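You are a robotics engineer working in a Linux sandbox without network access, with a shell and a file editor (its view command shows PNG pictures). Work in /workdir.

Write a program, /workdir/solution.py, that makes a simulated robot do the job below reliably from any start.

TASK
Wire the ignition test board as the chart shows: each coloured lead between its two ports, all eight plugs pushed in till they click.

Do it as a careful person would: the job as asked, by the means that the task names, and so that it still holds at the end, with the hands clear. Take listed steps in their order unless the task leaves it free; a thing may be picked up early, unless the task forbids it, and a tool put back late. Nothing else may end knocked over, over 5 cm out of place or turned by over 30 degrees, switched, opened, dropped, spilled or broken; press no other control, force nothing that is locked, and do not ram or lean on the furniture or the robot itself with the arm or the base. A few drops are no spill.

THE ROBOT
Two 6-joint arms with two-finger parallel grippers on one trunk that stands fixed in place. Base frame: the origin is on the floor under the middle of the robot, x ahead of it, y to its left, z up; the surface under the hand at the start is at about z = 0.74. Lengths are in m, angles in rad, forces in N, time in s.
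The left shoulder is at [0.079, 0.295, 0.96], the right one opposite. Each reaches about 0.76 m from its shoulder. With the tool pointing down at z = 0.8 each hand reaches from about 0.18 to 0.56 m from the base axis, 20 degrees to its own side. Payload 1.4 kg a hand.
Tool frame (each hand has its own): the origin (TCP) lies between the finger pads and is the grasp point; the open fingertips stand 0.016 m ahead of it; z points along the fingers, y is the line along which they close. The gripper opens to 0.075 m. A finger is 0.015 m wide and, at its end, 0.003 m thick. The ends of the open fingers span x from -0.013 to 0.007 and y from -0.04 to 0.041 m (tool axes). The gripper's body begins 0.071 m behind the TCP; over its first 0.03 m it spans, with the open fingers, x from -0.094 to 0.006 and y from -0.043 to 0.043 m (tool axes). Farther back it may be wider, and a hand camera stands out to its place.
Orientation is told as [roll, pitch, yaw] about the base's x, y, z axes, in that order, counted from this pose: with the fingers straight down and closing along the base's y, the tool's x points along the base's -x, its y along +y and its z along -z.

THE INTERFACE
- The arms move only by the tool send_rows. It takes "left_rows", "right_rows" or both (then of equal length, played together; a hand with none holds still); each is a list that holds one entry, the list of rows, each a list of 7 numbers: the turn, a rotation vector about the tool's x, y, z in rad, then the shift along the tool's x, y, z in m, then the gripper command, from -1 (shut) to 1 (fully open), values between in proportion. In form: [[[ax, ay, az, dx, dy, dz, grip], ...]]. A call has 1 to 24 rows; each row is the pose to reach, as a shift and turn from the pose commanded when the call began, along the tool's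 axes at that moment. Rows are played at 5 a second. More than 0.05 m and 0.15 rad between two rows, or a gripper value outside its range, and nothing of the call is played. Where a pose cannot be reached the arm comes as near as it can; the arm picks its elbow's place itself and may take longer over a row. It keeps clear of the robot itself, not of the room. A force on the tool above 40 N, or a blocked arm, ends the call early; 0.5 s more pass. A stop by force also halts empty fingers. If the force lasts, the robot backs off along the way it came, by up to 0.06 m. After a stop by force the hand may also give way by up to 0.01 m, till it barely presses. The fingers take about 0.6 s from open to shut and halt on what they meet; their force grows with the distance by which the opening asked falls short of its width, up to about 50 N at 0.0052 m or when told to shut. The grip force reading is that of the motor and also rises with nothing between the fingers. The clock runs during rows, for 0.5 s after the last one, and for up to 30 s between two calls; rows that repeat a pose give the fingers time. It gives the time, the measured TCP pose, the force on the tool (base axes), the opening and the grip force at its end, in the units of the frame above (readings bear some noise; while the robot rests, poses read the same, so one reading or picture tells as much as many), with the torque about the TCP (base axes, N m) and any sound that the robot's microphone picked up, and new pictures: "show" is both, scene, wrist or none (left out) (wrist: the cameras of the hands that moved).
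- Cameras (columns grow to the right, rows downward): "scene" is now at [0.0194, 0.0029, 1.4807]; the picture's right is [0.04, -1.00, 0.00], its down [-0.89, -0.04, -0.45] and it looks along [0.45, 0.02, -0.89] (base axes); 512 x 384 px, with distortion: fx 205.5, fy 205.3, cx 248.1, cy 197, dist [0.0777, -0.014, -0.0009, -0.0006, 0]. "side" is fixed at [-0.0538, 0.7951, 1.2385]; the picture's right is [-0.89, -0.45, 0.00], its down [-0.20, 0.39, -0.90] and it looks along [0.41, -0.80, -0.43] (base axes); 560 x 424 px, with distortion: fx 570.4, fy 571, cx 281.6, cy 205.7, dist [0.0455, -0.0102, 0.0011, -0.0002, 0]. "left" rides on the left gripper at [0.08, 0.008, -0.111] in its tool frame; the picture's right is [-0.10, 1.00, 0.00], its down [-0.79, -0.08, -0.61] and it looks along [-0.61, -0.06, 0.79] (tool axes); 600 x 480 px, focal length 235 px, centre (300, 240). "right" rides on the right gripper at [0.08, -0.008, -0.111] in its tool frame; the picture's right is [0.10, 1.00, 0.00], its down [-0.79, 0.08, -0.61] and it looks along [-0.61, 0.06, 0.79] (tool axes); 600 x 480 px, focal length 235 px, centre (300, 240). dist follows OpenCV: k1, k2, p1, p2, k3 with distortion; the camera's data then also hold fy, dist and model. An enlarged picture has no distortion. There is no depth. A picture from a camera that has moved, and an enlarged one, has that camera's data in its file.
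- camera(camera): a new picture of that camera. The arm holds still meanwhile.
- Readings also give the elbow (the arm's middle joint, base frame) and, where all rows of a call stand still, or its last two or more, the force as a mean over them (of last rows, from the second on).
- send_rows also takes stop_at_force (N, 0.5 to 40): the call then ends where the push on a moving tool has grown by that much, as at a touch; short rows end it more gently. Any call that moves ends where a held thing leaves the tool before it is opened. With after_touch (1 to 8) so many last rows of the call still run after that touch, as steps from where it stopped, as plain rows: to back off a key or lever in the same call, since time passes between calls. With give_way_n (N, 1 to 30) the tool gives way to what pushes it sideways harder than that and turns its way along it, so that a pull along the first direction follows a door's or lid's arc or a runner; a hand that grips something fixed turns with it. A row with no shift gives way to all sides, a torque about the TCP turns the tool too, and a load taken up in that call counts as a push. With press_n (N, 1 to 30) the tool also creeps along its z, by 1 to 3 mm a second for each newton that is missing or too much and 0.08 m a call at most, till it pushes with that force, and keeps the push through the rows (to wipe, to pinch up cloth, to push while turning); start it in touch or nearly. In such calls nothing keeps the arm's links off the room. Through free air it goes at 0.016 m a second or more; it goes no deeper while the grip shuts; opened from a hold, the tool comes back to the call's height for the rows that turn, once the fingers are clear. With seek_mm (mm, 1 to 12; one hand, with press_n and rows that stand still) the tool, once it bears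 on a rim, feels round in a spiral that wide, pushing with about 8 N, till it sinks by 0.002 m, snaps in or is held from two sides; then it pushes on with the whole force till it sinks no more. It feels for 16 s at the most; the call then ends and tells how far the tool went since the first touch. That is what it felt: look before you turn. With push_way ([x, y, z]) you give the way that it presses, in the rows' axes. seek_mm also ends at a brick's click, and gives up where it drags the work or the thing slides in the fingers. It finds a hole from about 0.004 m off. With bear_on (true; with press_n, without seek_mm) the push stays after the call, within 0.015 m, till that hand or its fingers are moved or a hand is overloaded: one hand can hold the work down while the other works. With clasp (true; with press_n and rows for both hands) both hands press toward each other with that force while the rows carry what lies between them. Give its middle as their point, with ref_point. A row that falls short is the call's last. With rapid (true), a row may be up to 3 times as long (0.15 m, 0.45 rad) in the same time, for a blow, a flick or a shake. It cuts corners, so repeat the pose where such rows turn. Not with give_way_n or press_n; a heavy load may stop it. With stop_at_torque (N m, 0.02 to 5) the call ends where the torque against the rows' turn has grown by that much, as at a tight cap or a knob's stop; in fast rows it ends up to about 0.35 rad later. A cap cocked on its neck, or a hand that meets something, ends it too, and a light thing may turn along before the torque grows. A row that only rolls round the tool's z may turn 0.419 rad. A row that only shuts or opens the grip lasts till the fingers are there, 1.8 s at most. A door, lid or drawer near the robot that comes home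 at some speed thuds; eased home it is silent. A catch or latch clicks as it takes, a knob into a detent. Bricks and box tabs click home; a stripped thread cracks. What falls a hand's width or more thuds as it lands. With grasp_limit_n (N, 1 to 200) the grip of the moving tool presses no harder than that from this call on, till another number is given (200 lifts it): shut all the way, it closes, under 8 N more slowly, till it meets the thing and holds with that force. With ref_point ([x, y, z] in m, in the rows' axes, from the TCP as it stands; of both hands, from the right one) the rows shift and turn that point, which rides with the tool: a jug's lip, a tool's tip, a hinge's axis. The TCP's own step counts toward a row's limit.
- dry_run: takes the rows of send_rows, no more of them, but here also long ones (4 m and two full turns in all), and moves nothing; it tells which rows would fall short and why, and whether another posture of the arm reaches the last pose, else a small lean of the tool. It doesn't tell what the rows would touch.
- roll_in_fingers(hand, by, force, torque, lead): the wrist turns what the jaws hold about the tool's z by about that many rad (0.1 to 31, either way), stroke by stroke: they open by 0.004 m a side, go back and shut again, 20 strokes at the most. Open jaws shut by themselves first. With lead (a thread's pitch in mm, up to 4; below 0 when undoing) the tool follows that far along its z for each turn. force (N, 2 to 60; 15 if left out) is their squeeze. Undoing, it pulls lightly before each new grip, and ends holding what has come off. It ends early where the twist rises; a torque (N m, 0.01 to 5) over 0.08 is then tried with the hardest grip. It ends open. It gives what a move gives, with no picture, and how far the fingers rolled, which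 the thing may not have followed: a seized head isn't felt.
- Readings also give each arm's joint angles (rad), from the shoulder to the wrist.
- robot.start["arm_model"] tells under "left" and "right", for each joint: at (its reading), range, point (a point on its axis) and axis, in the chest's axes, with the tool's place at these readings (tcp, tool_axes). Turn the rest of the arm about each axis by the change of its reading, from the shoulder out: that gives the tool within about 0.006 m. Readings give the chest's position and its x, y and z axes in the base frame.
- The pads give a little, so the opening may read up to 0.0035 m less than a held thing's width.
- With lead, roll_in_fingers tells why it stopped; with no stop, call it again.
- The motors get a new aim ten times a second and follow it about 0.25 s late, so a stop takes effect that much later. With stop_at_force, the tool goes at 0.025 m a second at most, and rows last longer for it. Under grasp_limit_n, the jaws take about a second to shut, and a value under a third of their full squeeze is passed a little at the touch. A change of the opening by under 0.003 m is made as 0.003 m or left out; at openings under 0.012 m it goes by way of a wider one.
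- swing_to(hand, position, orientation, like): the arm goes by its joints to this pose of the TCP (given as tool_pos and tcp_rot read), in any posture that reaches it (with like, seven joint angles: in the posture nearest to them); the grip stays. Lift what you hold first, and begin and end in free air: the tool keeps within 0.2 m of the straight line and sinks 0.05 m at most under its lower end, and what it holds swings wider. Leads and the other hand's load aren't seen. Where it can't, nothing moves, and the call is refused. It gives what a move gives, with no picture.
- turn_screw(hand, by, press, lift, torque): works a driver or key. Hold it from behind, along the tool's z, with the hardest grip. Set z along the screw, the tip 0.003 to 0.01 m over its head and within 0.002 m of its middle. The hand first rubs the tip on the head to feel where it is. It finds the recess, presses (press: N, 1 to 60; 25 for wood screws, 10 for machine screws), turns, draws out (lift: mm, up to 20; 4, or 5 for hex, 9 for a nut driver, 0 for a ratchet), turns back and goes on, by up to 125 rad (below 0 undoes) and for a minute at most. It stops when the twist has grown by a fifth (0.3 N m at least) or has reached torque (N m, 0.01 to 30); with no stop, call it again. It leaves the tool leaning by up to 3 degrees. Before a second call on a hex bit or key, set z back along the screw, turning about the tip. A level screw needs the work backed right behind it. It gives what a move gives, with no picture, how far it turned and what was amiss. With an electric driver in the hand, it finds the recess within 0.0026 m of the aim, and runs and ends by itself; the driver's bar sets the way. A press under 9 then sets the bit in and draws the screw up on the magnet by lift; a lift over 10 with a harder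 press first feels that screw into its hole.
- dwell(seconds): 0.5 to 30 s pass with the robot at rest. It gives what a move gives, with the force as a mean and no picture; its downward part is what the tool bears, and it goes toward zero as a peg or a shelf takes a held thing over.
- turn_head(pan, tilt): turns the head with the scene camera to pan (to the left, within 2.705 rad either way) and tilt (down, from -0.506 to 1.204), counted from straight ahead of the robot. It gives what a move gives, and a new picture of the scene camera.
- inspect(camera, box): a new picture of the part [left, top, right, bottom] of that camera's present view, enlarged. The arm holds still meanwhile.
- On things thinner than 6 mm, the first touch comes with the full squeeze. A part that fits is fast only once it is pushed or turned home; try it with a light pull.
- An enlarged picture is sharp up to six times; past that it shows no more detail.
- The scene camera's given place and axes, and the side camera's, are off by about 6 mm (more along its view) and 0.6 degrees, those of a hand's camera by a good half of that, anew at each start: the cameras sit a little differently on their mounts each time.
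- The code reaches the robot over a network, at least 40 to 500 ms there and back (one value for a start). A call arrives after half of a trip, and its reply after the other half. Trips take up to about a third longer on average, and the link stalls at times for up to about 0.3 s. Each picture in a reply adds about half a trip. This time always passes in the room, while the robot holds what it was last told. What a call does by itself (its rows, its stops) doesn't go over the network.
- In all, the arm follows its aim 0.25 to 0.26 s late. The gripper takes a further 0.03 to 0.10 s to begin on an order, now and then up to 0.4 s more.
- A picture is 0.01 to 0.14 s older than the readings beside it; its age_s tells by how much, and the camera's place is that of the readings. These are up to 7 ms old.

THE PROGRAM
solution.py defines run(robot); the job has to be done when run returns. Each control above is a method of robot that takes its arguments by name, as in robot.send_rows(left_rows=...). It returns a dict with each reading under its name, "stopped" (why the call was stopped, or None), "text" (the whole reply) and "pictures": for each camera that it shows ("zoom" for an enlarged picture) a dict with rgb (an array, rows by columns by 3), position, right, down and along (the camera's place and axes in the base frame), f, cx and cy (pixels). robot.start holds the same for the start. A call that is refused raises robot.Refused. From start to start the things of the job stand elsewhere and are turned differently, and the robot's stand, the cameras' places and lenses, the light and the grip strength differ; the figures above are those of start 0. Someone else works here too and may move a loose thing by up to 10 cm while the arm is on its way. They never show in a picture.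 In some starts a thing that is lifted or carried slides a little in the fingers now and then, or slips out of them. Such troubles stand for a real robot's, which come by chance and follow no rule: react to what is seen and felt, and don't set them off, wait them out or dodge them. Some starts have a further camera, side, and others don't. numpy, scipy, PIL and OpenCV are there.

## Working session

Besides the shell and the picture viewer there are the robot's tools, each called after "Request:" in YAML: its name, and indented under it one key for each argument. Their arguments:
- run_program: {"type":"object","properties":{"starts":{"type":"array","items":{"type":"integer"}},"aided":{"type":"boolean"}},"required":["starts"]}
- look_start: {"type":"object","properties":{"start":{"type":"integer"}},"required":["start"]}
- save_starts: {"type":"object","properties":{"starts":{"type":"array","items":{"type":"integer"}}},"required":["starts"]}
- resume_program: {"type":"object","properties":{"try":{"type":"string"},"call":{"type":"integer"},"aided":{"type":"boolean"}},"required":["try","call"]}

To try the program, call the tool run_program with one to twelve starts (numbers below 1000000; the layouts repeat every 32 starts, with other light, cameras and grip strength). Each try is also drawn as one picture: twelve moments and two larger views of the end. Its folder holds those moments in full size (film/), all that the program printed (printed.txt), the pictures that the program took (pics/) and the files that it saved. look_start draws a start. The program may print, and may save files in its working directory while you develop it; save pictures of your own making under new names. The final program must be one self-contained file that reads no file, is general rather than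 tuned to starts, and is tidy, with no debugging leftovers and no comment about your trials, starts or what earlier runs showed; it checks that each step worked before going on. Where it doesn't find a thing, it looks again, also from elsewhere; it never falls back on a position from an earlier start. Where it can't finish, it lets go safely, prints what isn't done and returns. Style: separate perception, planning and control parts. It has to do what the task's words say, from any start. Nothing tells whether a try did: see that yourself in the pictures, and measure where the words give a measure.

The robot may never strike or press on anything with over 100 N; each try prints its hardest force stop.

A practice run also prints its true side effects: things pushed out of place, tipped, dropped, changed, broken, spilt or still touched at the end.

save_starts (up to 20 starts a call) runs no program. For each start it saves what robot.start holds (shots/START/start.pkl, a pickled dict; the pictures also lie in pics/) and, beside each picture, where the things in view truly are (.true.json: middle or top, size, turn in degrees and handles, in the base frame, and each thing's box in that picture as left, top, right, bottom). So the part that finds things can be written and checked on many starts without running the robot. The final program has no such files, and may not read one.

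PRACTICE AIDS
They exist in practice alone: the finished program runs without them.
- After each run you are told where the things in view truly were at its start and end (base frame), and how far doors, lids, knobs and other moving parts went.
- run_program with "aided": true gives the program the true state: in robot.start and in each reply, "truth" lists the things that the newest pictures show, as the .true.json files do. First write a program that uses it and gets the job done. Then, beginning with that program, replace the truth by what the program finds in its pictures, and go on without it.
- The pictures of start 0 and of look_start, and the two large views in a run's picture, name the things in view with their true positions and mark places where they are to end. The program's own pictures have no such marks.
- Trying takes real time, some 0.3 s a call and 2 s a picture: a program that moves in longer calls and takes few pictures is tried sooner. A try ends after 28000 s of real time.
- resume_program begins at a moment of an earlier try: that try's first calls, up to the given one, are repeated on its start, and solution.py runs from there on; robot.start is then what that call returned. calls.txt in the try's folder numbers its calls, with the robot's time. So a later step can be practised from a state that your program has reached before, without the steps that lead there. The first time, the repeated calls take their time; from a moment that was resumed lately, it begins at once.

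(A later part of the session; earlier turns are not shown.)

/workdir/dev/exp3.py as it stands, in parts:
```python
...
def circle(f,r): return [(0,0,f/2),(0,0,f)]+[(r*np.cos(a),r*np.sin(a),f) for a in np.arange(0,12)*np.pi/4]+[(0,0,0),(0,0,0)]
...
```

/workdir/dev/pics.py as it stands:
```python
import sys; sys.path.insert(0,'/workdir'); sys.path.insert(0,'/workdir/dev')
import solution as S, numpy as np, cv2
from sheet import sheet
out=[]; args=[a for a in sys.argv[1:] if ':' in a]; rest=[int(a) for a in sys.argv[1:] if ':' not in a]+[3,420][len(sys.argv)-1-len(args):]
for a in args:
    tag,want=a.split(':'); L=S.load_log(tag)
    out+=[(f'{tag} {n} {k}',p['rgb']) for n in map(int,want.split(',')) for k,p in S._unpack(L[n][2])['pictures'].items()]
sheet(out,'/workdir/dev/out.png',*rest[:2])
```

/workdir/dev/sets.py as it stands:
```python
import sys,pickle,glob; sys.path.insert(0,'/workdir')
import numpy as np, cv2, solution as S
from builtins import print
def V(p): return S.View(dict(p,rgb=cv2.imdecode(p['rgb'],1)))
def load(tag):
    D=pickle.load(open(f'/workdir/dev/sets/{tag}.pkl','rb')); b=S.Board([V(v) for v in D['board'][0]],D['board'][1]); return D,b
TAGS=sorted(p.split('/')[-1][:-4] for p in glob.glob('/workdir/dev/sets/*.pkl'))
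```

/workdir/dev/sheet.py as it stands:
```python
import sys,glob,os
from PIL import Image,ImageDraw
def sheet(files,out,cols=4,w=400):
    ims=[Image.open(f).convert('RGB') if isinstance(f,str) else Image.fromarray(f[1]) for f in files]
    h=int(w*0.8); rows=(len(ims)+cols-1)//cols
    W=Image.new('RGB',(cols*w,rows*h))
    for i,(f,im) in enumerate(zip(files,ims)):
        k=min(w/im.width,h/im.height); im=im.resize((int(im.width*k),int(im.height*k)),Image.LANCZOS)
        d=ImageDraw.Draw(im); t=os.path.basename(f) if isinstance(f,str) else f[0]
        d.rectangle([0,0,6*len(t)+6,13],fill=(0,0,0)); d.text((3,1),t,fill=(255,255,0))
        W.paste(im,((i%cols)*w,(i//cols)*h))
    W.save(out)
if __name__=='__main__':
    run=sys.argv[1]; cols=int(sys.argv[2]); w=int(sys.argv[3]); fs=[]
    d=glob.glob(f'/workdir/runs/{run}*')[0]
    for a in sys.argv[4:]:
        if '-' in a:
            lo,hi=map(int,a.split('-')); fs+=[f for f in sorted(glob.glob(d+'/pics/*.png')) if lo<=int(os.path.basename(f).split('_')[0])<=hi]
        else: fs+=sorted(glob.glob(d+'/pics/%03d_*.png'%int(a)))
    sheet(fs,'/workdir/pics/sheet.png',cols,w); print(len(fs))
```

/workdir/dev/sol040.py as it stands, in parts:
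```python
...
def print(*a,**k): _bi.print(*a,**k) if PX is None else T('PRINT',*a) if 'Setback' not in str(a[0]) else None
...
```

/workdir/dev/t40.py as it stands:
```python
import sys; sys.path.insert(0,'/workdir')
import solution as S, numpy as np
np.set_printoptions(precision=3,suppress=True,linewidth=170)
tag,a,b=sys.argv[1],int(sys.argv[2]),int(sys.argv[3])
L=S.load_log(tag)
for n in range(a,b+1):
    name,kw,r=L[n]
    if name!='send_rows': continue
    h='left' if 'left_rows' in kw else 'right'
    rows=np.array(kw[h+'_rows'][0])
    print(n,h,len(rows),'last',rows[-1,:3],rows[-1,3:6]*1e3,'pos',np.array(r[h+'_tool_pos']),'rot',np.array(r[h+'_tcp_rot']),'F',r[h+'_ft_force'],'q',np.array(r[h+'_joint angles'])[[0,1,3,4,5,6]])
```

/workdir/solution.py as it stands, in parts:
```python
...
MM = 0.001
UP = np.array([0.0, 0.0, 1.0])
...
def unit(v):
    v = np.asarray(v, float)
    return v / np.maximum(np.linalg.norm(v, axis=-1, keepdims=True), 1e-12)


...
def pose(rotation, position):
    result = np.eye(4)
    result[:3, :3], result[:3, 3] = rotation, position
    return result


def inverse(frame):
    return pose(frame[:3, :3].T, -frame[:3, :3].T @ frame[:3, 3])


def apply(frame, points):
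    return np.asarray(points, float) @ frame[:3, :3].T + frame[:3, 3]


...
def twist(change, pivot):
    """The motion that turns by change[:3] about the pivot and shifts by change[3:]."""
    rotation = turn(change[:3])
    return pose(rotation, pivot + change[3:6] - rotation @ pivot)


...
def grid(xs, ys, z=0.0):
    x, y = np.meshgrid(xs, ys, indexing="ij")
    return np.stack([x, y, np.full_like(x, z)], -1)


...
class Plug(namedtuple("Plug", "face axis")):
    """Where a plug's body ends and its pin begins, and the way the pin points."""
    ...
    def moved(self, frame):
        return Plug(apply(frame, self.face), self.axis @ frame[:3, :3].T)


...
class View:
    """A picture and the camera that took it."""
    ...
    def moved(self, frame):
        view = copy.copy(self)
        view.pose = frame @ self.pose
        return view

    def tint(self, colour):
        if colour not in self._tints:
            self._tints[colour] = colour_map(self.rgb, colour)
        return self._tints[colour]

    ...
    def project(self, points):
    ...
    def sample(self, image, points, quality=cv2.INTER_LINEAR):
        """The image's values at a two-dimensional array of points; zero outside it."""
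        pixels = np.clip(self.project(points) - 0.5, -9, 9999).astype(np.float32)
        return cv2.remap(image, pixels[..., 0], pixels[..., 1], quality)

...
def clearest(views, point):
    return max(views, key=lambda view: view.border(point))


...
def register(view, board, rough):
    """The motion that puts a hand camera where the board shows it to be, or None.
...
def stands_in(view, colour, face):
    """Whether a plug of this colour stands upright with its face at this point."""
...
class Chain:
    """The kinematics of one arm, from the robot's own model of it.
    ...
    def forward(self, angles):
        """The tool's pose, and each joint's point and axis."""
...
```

```bash
cd /workdir/dev; cat > t63.py <<'E'
from sets import *
from solution import *
from builtins import print
from multiprocessing import Pool
def one(tag):
    D,b=load(tag); out=[]; rng=np.random.default_rng(1)
    for d in [d for d in D['reg'] if d['rough']][:28]:
        v=V(d['view']); r=S.register(v,b,True)
        if r is None: continue
        v=v.moved(r); p=v.eye+.17*v.pose[:3,2]
        x=np.r_[rng.normal(size=3)*.03,rng.normal(size=3)*.011]; w=v.moved(twist(x,v.eye))
        r2=S.register(w,b,True)
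        e=None if r2 is None else np.linalg.norm(apply(r2@twist(x,v.eye),p)-p)*1e3
        out.append((tag[4:],d['n'],int(bool(d['held'])),e,int(np.linalg.norm(x[:3])*57),int(np.linalg.norm(x[3:])*1e3)))
    return out
if __name__=='__main__':
    R=sum(Pool(2).map(one,sys.argv[1:] or TAGS,1),[])
    print(len(R),'none:',[(r[0],r[1],r[2],r[4],r[5]) for r in R if r[3] is None])
    print('diff:',[(r[0],r[1],r[2],round(r[3]),r[4],r[5]) for r in R if r[3] and r[3]>2.5])
E
export OMP_NUM_THREADS=1 OPENBLAS_NUM_THREADS=1; time python3 t63.py; cat > t64.py <<'E'
from sets import *
from solution import *
from builtins import print
# lean of lying plug in the tool at each step for flat picks
for tag in sys.argv[1:]:
    D=pickle.load(open(f'/workdir/dev/sets/{tag}.pkl','rb')); line=''
    for d in D['hand']:
        if d['old'] is None or abs(d['old'][1][2])>.08: continue
        p=Plug(*d['old']).moved(inverse(d['tool'])); h=Plug(*d['held']); gap=-(p.grip-h.grip)@h.camera_side*1e3
        if gap>42: print(line); line=f"{tag} {d['n']} L{np.degrees(h.lean):.0f}: "
        T=d['tool']; flat=Plug(np.zeros(3),unit(d['old'][1]*[1,1,0])).moved(inverse(T))
        line+=f" {gap:.0f}/{np.degrees(flat.lean):.1f}/r{np.degrees(np.arcsin(T[2,1])):.0f}"
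    print(line)
E
python3 t64.py 040.8 040.2 040.7 040.6 040.12| cut -c1-150 | grep -v "^$" | head -70
```

```text
276 none: [('2', 125, 1, 4, 24), ('23', 98, 1, 4, 24), ('25', 263, 0, 1, 27), ('3', 115, 1, 4, 24), ('5', 102, 1, 4, 24), ('8', 409, 0, 2, 19), ('8', 443, 0, 5, 30), ('9', 269, 1, 2, 19), ('9', 337, 1, 5, 30)]
diff: [('19', 234, 0, 3, 0, 14), ('2', 459, 0, 5, 5, 30), ('3', 437, 0, 3, 3, 9), ('7', 199, 0, 3, 2, 14), ('7', 213, 0, 5, 1, 13), ('7', 450, 0, 6, 0, 14), ('8', 183, 0, 3, 4, 24), ('8', 197, 0, 5, 2, 15), ('8', 211, 0, 3, 1, 5), ('8', 287, 0, 5, 1, 19), ('8', 301, 0, 4, 1, 22), ('8', 544, 0, 5, 4, 10), ('8', 558, 0, 4, 1, 23)]
040.8 16 L33:  68/36.8/r3 24/32.1/r-0 9/33.6/r1 0/34.6/r2
040.8 184 L33:  61/34.5/r-6 23/32.1/r-6 11/34.4/r-8 6/36.8/r-9 8/38.1/r-9 11/39.4/r-10
040.8 198 L33:  53/32.3/r-6 21/37.0/r-9 12/39.1/r-11 19/42.7/r-11 27/46.7/r-12 37/52.4/r-13
040.8 212 L33:  49/31.2/r-6 21/35.4/r-9 10/37.0/r-10 11/39.1/r-10 17/41.4/r-11 23/44.4/r-12
040.8 229 L33:  51/32.8/r-0 23/36.6/r2 9/38.1/r3 5/39.3/r3 5/39.5/r3 7/40.0/r4
040.8 243 L33:  54/33.4/r-0 23/35.9/r1 9/37.4/r2 3/38.8/r3 5/39.4/r3 7/40.4/r3
040.8 257 L33:  54/33.6/r-0 22/36.0/r1 10/37.5/r2 3/38.5/r3 5/39.2/r3 8/40.3/r3
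040.8 274 L33:  53/32.3/r-6 22/37.2/r-9 13/39.6/r-11 20/43.1/r-12 29/48.1/r-12 39/54.0/r-12
040.8 288 L33:  49/31.5/r-12 22/31.8/r-6 9/33.7/r-7 5/35.8/r-8 6/37.4/r-8 8/38.2/r-9
040.8 302 L33:  53/32.1/r-6 22/37.1/r-10 10/38.9/r-11 15/41.3/r-11 22/44.8/r-12 31/49.9/r-12
040.8 321 L33:  57/33.1/r-1 25/37.1/r1 9/39.1/r2 9/40.3/r2 11/41.4/r3 13/42.3/r3
040.8 340 L33:  48/29.6/r-1 24/33.3/r-0 7/34.7/r-2 1/35.8/r-3
040.8 410 L25:  50/25.9/r-3 22/19.2/r-0 10/20.7/r-0
040.8 430 L25:  50/22.3/r-0 26/29.4/r-0 11/31.6/r-2 5/33.1/r-2 6/33.6/r-2 8/34.5/r-3
040.8 444 L33:  55/30.1/r0 24/33.6/r-2 10/35.1/r-3 16/37.4/r-4 22/40.1/r-5 31/43.4/r-7
040.8 461 L33:  54/31.7/r6 23/28.7/r-0 10/30.3/r-1 3/31.4/r-2 4/31.9/r-2 6/32.6/r-2
040.8 475 L29:  54/28.7/r-0 24/31.6/r-2 11/33.1/r-3 11/34.6/r-4 15/36.4/r-5 19/38.0/r-5
040.8 489 L33:  52/31.6/r-0 22/28.5/r-0 9/30.0/r-1 1/30.7/r-1
040.8 531 L33:  51/32.1/r-6 23/36.5/r-9 9/38.6/r-11 14/41.5/r-12 21/44.6/r-12 29/48.5/r-12
040.8 545 L33:  51/30.6/r-12 25/32.4/r-6 8/35.2/r-8 6/37.2/r-8 8/39.1/r-9 11/40.9/r-9
040.8 559 L33:  52/32.4/r-6 22/37.0/r-9 9/38.7/r-10 12/40.4/r-11 18/43.1/r-12 26/46.6/r-12
040.8 577 L33:  54/33.2/r0 24/36.0/r1 9/37.9/r2 6/39.2/r3 8/39.7/r2 9/40.2/r3
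040.8 598 L33:  54/29.5/r-6 25/32.4/r-12 10/33.9/r-15 3/35.1/r-17 4/35.4/r-18 7/36.6/r-18
040.8 612 L33:  56/30.5/r-6 21/33.5/r-13 23/32.0/r-6 8/33.3/r-9 3/34.4/r-11 3/35.4/r-11 4/36.0/r-12
040.8 699 L25:  66/23.3/r-5 26/25.4/r0 10/26.1/r2 1/26.8/r3
040.8 745 L33:  56/32.6/r0 24/35.2/r1 9/37.2/r1 2/37.9/r1 2/38.1/r2
040.2 13 L33:  62/34.6/r1 24/35.9/r2 9/36.4/r3 1/36.8/r3
040.2 147 L33:  55/29.7/r-0 24/33.4/r0 11/34.0/r-1 1/34.6/r-2
040.2 185 L33:  55/30.9/r6 24/29.9/r0 11/31.4/r-0 0/32.4/r-1
040.2 299 L33:  58/31.7/r0 25/35.4/r-2 8/36.2/r-3 5/37.6/r-3 6/38.4/r-4 7/39.4/r-4
040.2 313 L33:  58/34.0/r0 22/36.7/r-2 7/37.9/r-2 6/38.7/r-3 8/39.9/r-3 9/41.1/r-4
040.2 327 L33:  54/32.7/r1 22/35.5/r-2 8/36.4/r-3 4/37.1/r-3 5/37.7/r-3 6/38.3/r-4
040.2 345 L33:  52/30.7/r0 25/32.4/r2 11/33.3/r4 1/34.2/r5
040.2 421 L33:  55/30.2/r-0 24/32.9/r0 9/33.5/r-2 1/34.1/r-3
040.2 460 L29:  54/28.8/r-0 27/30.1/r2 10/30.8/r4 2/31.4/r5 4/31.8/r5 5/32.0/r6
040.2 474 L29:  56/29.2/r-0 21/30.7/r3 10/31.1/r4 2/31.9/r5 3/32.2/r5
040.7 13 L29:  58/30.1/r-3 24/30.5/r-6 10/31.4/r-6 1/32.2/r-5
040.7 121 L33:  52/33.1/r1 23/35.6/r3 9/36.7/r4 1/37.7/r5
040.7 200 L33:  56/27.6/r-0 23/35.5/r0 8/36.9/r-2 2/38.1/r-3 4/38.6/r-4 6/39.4/r-5
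040.7 214 L33:  57/32.1/r0 20/35.7/r-7 9/36.7/r-9 6/38.0/r-10 10/39.6/r-12 14/41.3/r-13
040.7 228 L33:  56/33.0/r0 20/36.5/r-7 9/37.3/r-8
040.7 241 L33:  57/32.2/r0 23/33.8/r2 10/34.5/r2 0/35.1/r3 24/18.9/r6 9/19.9/r6 2/20.6/r6 2/21.0/r6
040.7 384 L5:  57/6.4/r1 21/10.4/r-1 9/11.3/r-1 2/12.0/r-1 2/12.5/r-1
040.7 406 L25:  66/25.0/r10 22/27.2/r12 9/27.4/r12 3/27.6/r11 3/27.6/r11 3/28.0/r10
040.7 451 L33:  53/34.2/r0 23/36.7/r1 8/38.0/r2 2/38.8/r3 2/38.9/r3
040.7 495 L33:  56/28.1/r-0 24/30.8/r0 7/32.6/r-0 1/33.6/r-1
040.6 13 L33:  54/26.3/r-8 22/33.3/r-0 7/34.1/r1 1/34.7/r2 -0/21.8/r1 40/31.5/r-0 25/31.9/r-0 8/33.2/r1 2/34.0/r1 2/34.2/r1
040.6 201 L33:  51/29.4/r-0 23/32.4/r-0 8/33.4/r1 9/33.0/r1 -0/33.9/r2
040.6 238 L5:  59/4.4/r1 22/11.4/r0 10/11.7/r-0 -1/12.0/r-1 27/27.8/r0 8/28.4/r-2 9/28.3/r-1 2/28.8/r-2 2/28.9/r-2
040.6 299 L33:  52/28.8/r-1 23/34.2/r0 8/35.1/r-1 0/35.8/r-2
040.12 13 L33:  64/32.8/r-3 23/32.4/r0 10/34.2/r-1 2/35.7/r-1 2/36.2/r-1
040.12 97 L29:  56/28.6/r-12 25/29.4/r-12 9/29.8/r-12 5/30.5/r-11 5/30.9/r-11 5/31.3/r-10
040.12 111 L29:  56/30.0/r-13 26/26.4/r-12 8/27.1/r-11 10/26.7/r-11 3/27.0/r-11 3/27.3/r-11 3/27.6/r-11
040.12 194 L33:  55/32.0/r-1 24/33.3/r-4 8/34.3/r-7 2/35.2/r-8 2/35.4/r-8
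040.12 233 L25:  52/24.2/r-7 27/29.2/r-6 10/30.0/r-5 1/30.3/r-4
040.12 279 L33:  56/31.6/r-0 25/33.0/r2 9/33.9/r3 1/34.1/r3
040.12 319 L5:  56/3.6/r1 25/5.7/r0 9/7.1/r-0 1/7.9/r-0
040.12 339 L33:  56/29.8/r8 26/32.7/r6 8/32.8/r5 2/33.0/r5 2/33.1/r5
real	2m45.277s
user	4m52.278s
sys	0m0.496s
```

```bash
cd /workdir/dev; cat > t65.py <<'E'
from sets import *
from solution import *
from builtins import print
from sheet import sheet
np.set_printoptions(precision=3,suppress=True,linewidth=170)
out=[]
for p in sorted(glob.glob('/workdir/shots/*/start.pkl'))[:12]:
    st=pickle.load(open(p,'rb'))
    if 'side' not in st['pictures']: continue
    v=View(st['pictures']['side']); im=cv2.resize(v.rgb.astype(np.uint8),None,fx=2,fy=2,interpolation=cv2.INTER_CUBIC)
    for h in ('left','right'):
        ch=Chain(st['arm_model'][h],pose(np.transpose(st['chest axes']),st['chest position']))
        T,P,A=ch.forward(ch.home)
        if not out and h=='left': print(ch.home,ch.limits.T); print(apply(inverse(T),P)); print(A@T[:3,:3])
        for k in (3,4,5):
            for s in np.arange(-.06,.061,.02):
                cv2.circle(im,tuple(np.int32(2*v.project(P[k]+s*A[k]))),5 if abs(s)<1e-6 else 2,[(255,0,0),(0,255,0),(0,255,255)][k-3] if s>=-1e-6 else (255,255,0),-1)
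    out.append((p.split('/')[-2],im))
    if len(out)==2: break
sheet(out,'/workdir/dev/out.png',2,800)
E
python3 t65.py
```

```text
[0.269 0.218 1.675 1.247 1.566 0.269] [[-2.583 -1.536  0.035 -1.536  0.035 -2.059]
 [ 3.019  2.059  3.054  1.536  3.107  2.059]]
[[ 0.273  0.088  0.037]
 [ 0.254  0.083 -0.004]
 [ 0.198  0.066 -0.261]
 [-0.044 -0.    -0.24 ]
 [-0.082 -0.011 -0.166]
 [-0.044 -0.    -0.131]]
[[ 0.     0.005  1.   ]
 [-0.265  0.964 -0.004]
 [-0.265  0.964 -0.004]
 [-0.265  0.964 -0.004]
 [-0.964 -0.265 -0.   ]
 [-0.     0.    -1.   ]]
```

View /workdir/dev/out.png

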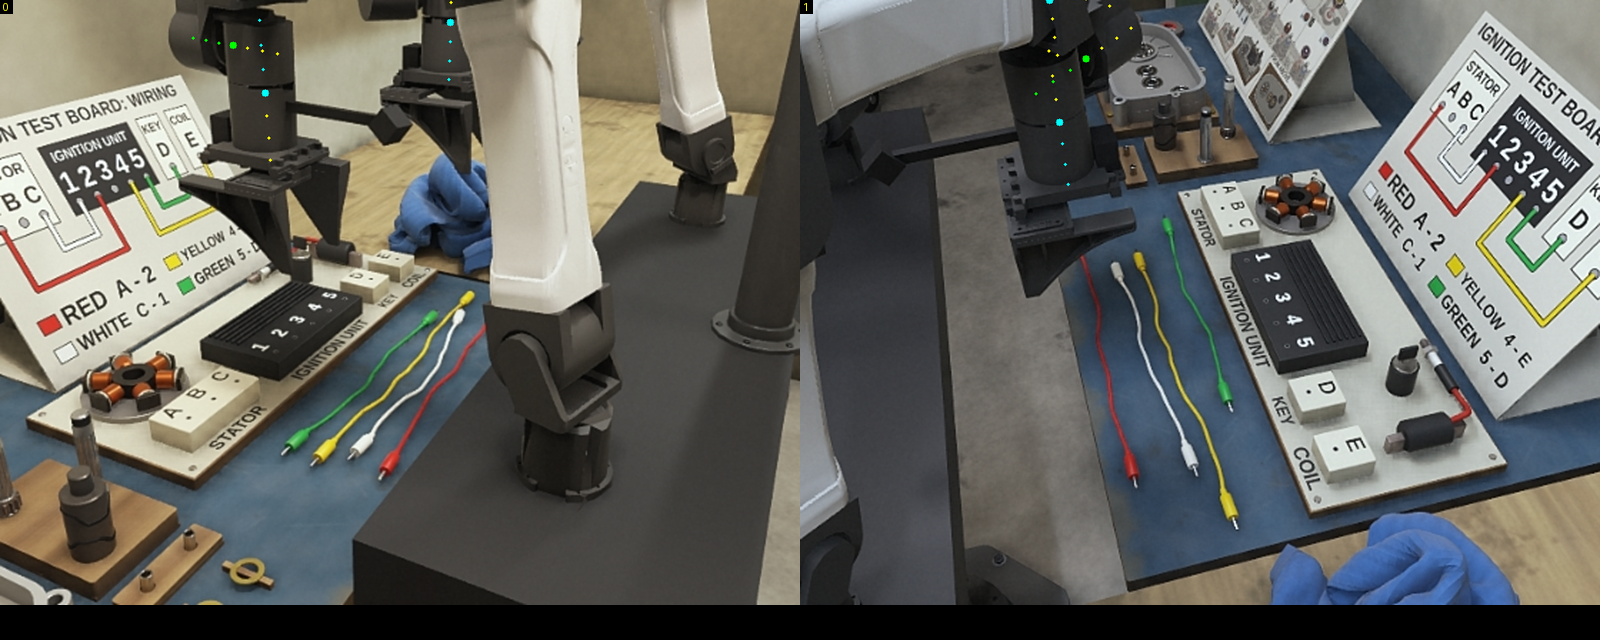

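```bash
cd /workdir; awk '$1>=786 && $1<=812' runs/040_start8/trace.txt | cut -c1-150 | grep -v stands; python3 dev/t40.py 040.8 790 800 | cut -c1-170; python3 dev/pics.py 040.8:788,789,797,868 2 500 2>&1 | tail -1
```

```text
786 CHOOSE t=859 left white C -25.48 [-82.9 197.3 -33.4] hd-176 dip15 truth-err[2.0 0.9 -1.9] dip18 lean25 roll-0 c4.5 crowd [0.0]
788  loc  err[-0.8 -4.1 5.4][0.2 2.4 3.3]
789  plug [-84.6 196.2 -30.3] hd-177 dip18 sh0.83 truth-err[0.4 -0.1 0.9] dip17 miss [2.0 23.4 -48.4]
789  replan lean25 roll-0 c0.9
791  plug [-85.2 198.6 -29.8] hd-177 dip16 sh0.74 truth-err[-0.3 2.3 1.6] dip17 miss [13.1 5.2 -22.0]
793  plug [-86.9 198.3 -30.2] hd-177 dip14 sh0.76 truth-err[-2.1 2.0 1.4] dip17 miss [4.8 -1.1 -25.6]
795  plug [-85.9 196.7 -31.5] hd-178 dip11 sh0.76 truth-err[-1.2 0.5 0.3] dip17 miss [5.3 -5.9 -24.0]
797  plug [-85.8 195.8 -33.6] hd-178 dip13 sh0.73 truth-err[-2.0 -0.4 -1.9] dip15 miss [4.5 -7.1 -26.4]
799  plug [-86.0 195.0 -34.7] hd-178 dip14 sh0.74 truth-err[-2.1 -1.3 -3.1] dip16 miss [3.5 -9.4 -27.2]
801  plug [-88.6 195.1 -39.3] hd-178 dip14 sh0.64 truth-err[-4.8 -1.1 -7.7] dip17 miss [1.7 -12.9 -28.8]
801  closein False open26 [1.7 -12.9 28.8] lean34
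802  replan lean25 roll-0 c4.6
804  loc  err[-1.3 -5.6 4.9][0.1 2.2 3.0]
805  plug [-84.0 198.1 -30.0] hd-177 dip17 sh0.82 truth-err[-0.1 -0.2 1.4] dip17 miss [-3.0 9.2 -47.4]
805  replan lean15 roll0 c8.0
807  plug [-84.1 198.1 -29.6] hd-178 dip16 sh0.86 truth-err[-0.2 -0.1 1.8] dip17 miss [-18.7 5.0 -1.5]
809  plug [-83.2 197.7 -28.7] hd-178 dip16 sh0.78 truth-err[0.7 -0.5 2.7] dip17 miss [-3.7 5.9 -15.0]
811  plug [-83.9 199.3 -29.8] hd-178 dip16 sh0.74 truth-err[-0.0 1.1 1.6] dip17 miss [-1.1 -0.8 -12.6]
AttributeError: module 'solution' has no attribute 'load_log'Traceback (most recent call last):
  File "/workdir/dev/t40.py", line 5, in <module>
    L=S.load_log(tag)
      ^^^^^^^^^^
AttributeError: module 'solution' has no attribute 'load_log'
```

View /workdir/dev/out.png

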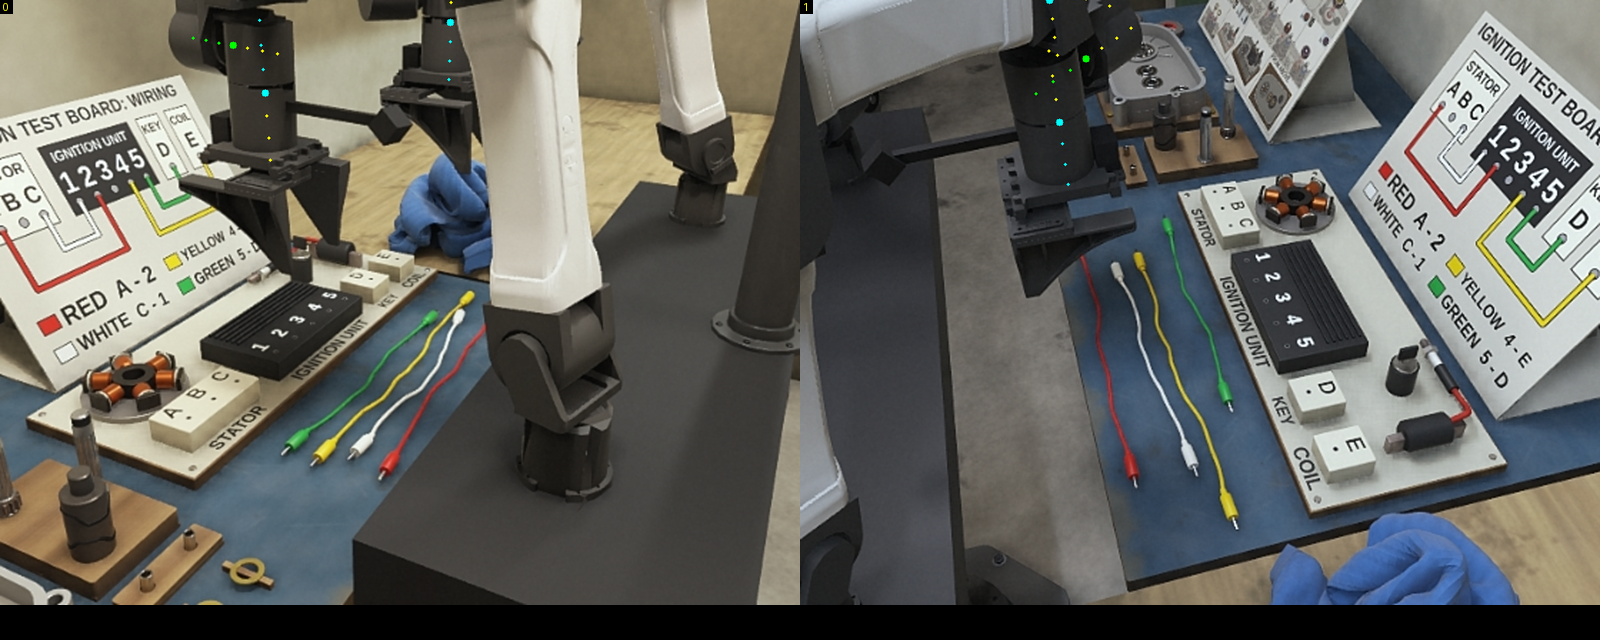

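```bash
cd /workdir/dev; cat > logs.py <<'E'
import pickle,glob,cv2
def load_log(tag): return pickle.load(open(sorted(glob.glob('/workdir/runs/'+tag.replace('.','_start')+'/log2.pkl'))[0],'rb'))
def _unpack(r):
    r=dict(r); r['pictures']={k:{**p,'rgb':cv2.imdecode(p['rgb'],1)} for k,p in r.get('pictures',{}).items()}; return r
E
sed -i 's/import solution as S,/import logs as S,/' t40.py pics.py; sed -i "1s#.*#import sys; sys.path.insert(0,'/workdir/dev')#" t40.py
cat > t66.py <<'E'
from sets import *
from solution import *
from builtins import print
from multiprocessing import Pool
SH=[0]; me=S.match_edges
def m2(*a,**k):
    r=me(*a,**k); SH[0]=r[1]; return r
S.match_edges=m2
def one(tag):
    D,b=load(tag); out=[]; last=None
    for d in D['head']:
        key=str(np.round([t['at'] for t in d['truth']],3))
        if key==last: continue
        last=key; vs=[V(v) for v in d['views']]
        for port,c in d['wires'].items():
            hole=b.ports[port]; t=[t for t in d['truth'] if np.linalg.norm((t['at']-hole)[:2])<.006 and t['tilt']<20]
            h=None if not t else t[0]['at'][2]-.786
            v=clearest(vs,hole); sc=[]
            for hh in ([0] if port in d['seated'] else [.0055,.011,0]):
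                face=hole+hh*UP
                if c=='white': S.stands_in(v,c,face); sc.append(SH[0])
                else:
                    aside=unit(np.cross(UP,face-v.eye)); body=grid(np.arange(2,22)*MM,np.arange(-3,4)*MM)[...,:2]@[UP,aside]+face; sc.append(v.sample(v.tint(c),body).mean())
            out.append((tag[4:],d['n'],port,c,port in d['seated'],h,round(float(max(sc)),2)))
    return out
if __name__=='__main__':
    R=sum(Pool(2).map(one,sys.argv[1:] or TAGS,1),[])
    for w in (0,1):
        X=[r for r in R if (r[3]=='white')==w]; th=[.65,.37][w]
        print('white' if w else 'col','present',np.percentile([r[6] for r in X if r[5] is not None],[0,2,10,50]),'empty',np.percentile([r[6] for r in X if r[5] is None and not r[4]],[50,90,98,100]))
        print(' missed',[(r[0],r[1],r[2],r[6]) for r in X if r[5] is not None and r[6]<th+.03])
        print(' false',[(r[0],r[1],r[2],int(r[4]),r[6]) for r in X if r[5] is None and r[6]>th-.1])
        print(' unclicked',[(r[0],r[1],r[2],round(r[5]*1e3),r[6]) for r in X if r[5] is not None and not r[4]])
E
python3 t66.py | cut -c1-900
```

```text
col present [0.38 0.73 1.   1.  ] empty [0.  0.  0.  0.7]
 missed [('19', 331, '5', 0.61), ('2', 182, 'D', 0.67), ('23', 274, '2', 0.45), ('25', 203, '5', 0.5), ('25', 223, 'D', 0.38), ('6', 255, 'D', 0.42), ('9', 1528, '2', 0.41)]
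 false [('19', 154, '5', 0, 0.7), ('19', 254, '5', 0, 0.63), ('2', 110, '5', 0, 0.61)]
 unclicked [('2', 518, '2', 6, 1.0), ('3', 280, 'E', 6, 1.0), ('3', 492, 'A', 5, 1.0), ('5', 349, '5', 6, 1.0), ('5', 359, '5', 6, 1.0), ('7', 97, '5', 6, 1.0), ('7', 319, 'E', 5, 1.0), ('7', 331, 'E', 6, 1.0), ('7', 345, 'E', 6, 1.0), ('8', 157, '5', 4, 1.0), ('8', 668, 'A', 5, 1.0), ('9', 507, 'D', 5, 1.0)]
white present [0.37   0.4366 0.48   0.655 ] empty [0.205 0.267 0.32  0.35 ]
 missed [('23', 274, 'C', 0.38), ('23', 310, 'C', 0.37)]
 false [('23', 10, 'C', 0, 0.28), ('23', 83, 'C', 0, 0.28), ('23', 119, 'C', 0, 0.28), ('23', 162, 'C', 0, 0.29), ('25', 10, '1', 0, 0.32), ('25', 42, '1', 0, 0.32), ('25', 87, '1', 0, 0.32), ('25', 123, '1', 0, 0.35), ('7', 156, 'C', 0, 0.28)]
 unclicked [('4', 181, '1', 4, 0.71), ('4', 318, '1', 4, 0.72)]
```

```bash
cd /workdir/dev; cat > t67.py <<'E'
from sets import *
from solution import *
from builtins import print
rows=[]
for tag in TAGS:
    D=pickle.load(open(f'/workdir/dev/sets/{tag}.pkl','rb')); seqs=[]
    for d in D['hand']:
        if d['old'] is None: continue
        p=Plug(*d['old']).moved(inverse(d['tool'])); h=Plug(*d['held']); gap=-(p.grip-h.grip)@h.camera_side*1e3
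        if d['spread'][1]==.012: seqs.append([])
        elif seqs: seqs[-1].append((gap,d['angles'],d['command'],d['n'],-d['old'][1][2]))
    for s in seqs:
        k=next((i for i in range(1,len(s)) if np.abs(s[i][2][3:]-s[i-1][2][3:]).max()<1e-9),None)
        if k is None: continue
        ref=s[k-1][1][3:]; dev=[np.abs(x[1][3:]-ref).max() for x in s[k:]]
        rows.append((tag,s[0][3],s[0][4]>.1,s[-1][0],[x[0] for x in s[k:]],dev))
for raised in (0,1):
    ok=[r for r in rows if r[2]==raised and r[3]<4.6]
    print(raised,len(ok),np.percentile([max(r[5]) for r in ok],[50,75,90,100]).round(3))
    for r in ok:
        if max(r[5])>.02: print('  ok',r[0],r[1],' '.join(f'{g:.0f}/{d*1e3:.0f}' for g,d in zip(r[4],r[5])))
for r in [r for r in rows if r[3]>=4.6][::2]: print('bad',r[0],r[1],int(r[2]),' '.join(f'{g:.0f}/{d*1e3:.0f}' for g,d in zip(r[4],r[5])))
E
python3 t67.py
```

```text
0 84 [0.011 0.019 0.04  0.088]
  ok 040.12 113 8/11 10/6 3/5 3/24 3/41
  ok 040.19 336 8/5 2/6 2/26
  ok 040.2 476 10/4 2/20 3/43
  ok 040.25 311 9/9 4/5 4/28 3/47
  ok 040.3 333 10/6 3/13 3/26
  ok 040.5 126 7/4 8/5 4/30 3/52 3/68
  ok 040.5 246 9/3 3/15 2/41
  ok 040.6 131 8/1 2/10 2/22
  ok 040.7 374 9/5 2/9 2/23
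  ok 040.7 408 9/4 3/7 3/23 3/35
  ok 040.8 614 8/5 3/20 3/40 4/60
  ok 040.9 17 10/2 4/18 4/41 4/72
  ok 040.9 416 9/7 2/10 2/22
  ok 040.9 972 22/9 9/3 3/19 3/39
  ok 040.9 1006 9/9 3/30 3/57 3/88
  ok 040.9 1041 10/3 5/8 4/37 4/70
  ok 040.9 1105 26/3 9/5 0/26
  ok 040.9 1290 9/4 4/8 4/13 3/23
  ok 040.9 1333 7/20 4/7 4/23 4/35
1 51 [0.007 0.009 0.014 0.049]
  ok 040.8 673 10/5 1/10 1/19 1/21
  ok 040.9 380 8/22 -1/14
  ok 040.9 1268 8/5 3/30 3/49
bad 040.12 99 0 9/9 5/26 5/52 5/83
bad 040.2 315 0 7/2 6/21 8/61 9/99
bad 040.2 462 0 10/7 2/26 4/53 5/70
bad 040.7 216 0 9/1 6/37 10/88 14/130
bad 040.7 324 1 11/4
bad 040.8 186 0 11/4 6/35 8/65 11/98
bad 040.8 214 0 10/2 11/41 17/95 23/162
bad 040.8 245 0 9/2 3/8 5/28 7/56
bad 040.8 276 0 13/18 20/93 29/185 39/291
bad 040.8 304 0 10/4 15/49 22/123 31/218
bad 040.8 432 0 11/3 5/21 6/36 8/64
bad 040.8 463 0 10/4 3/4 4/17 6/40
bad 040.8 533 0 9/1 14/57 21/123 29/194
bad 040.8 561 0 9/1 12/40 18/101 26/179
bad 040.8 600 0 10/9 3/21 4/38 7/63
bad 040.8 807 1 13/18 12/64 13/101 15/153
bad 040.8 855 1 12/9 10/23 9/35 9/53
bad 040.8 898 1 28/58 31/132 34/209
bad 040.9 715 0 10/6 4/18 5/30 5/52
bad 040.9 743 0 10/5 4/19 5/36 6/59
bad 040.9 815 0 21/22 27/65 33/120
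bad 040.9 848 0 16/14 16/29 17/45 25/113 31/177
bad 040.9 883 0 15/8 15/25 18/55 26/125
bad 040.9 920 0 20/30 22/54 27/96 28/147 18/142 18/141
bad 040.9 953 0 17/4 11/2 9/20 9/47
```

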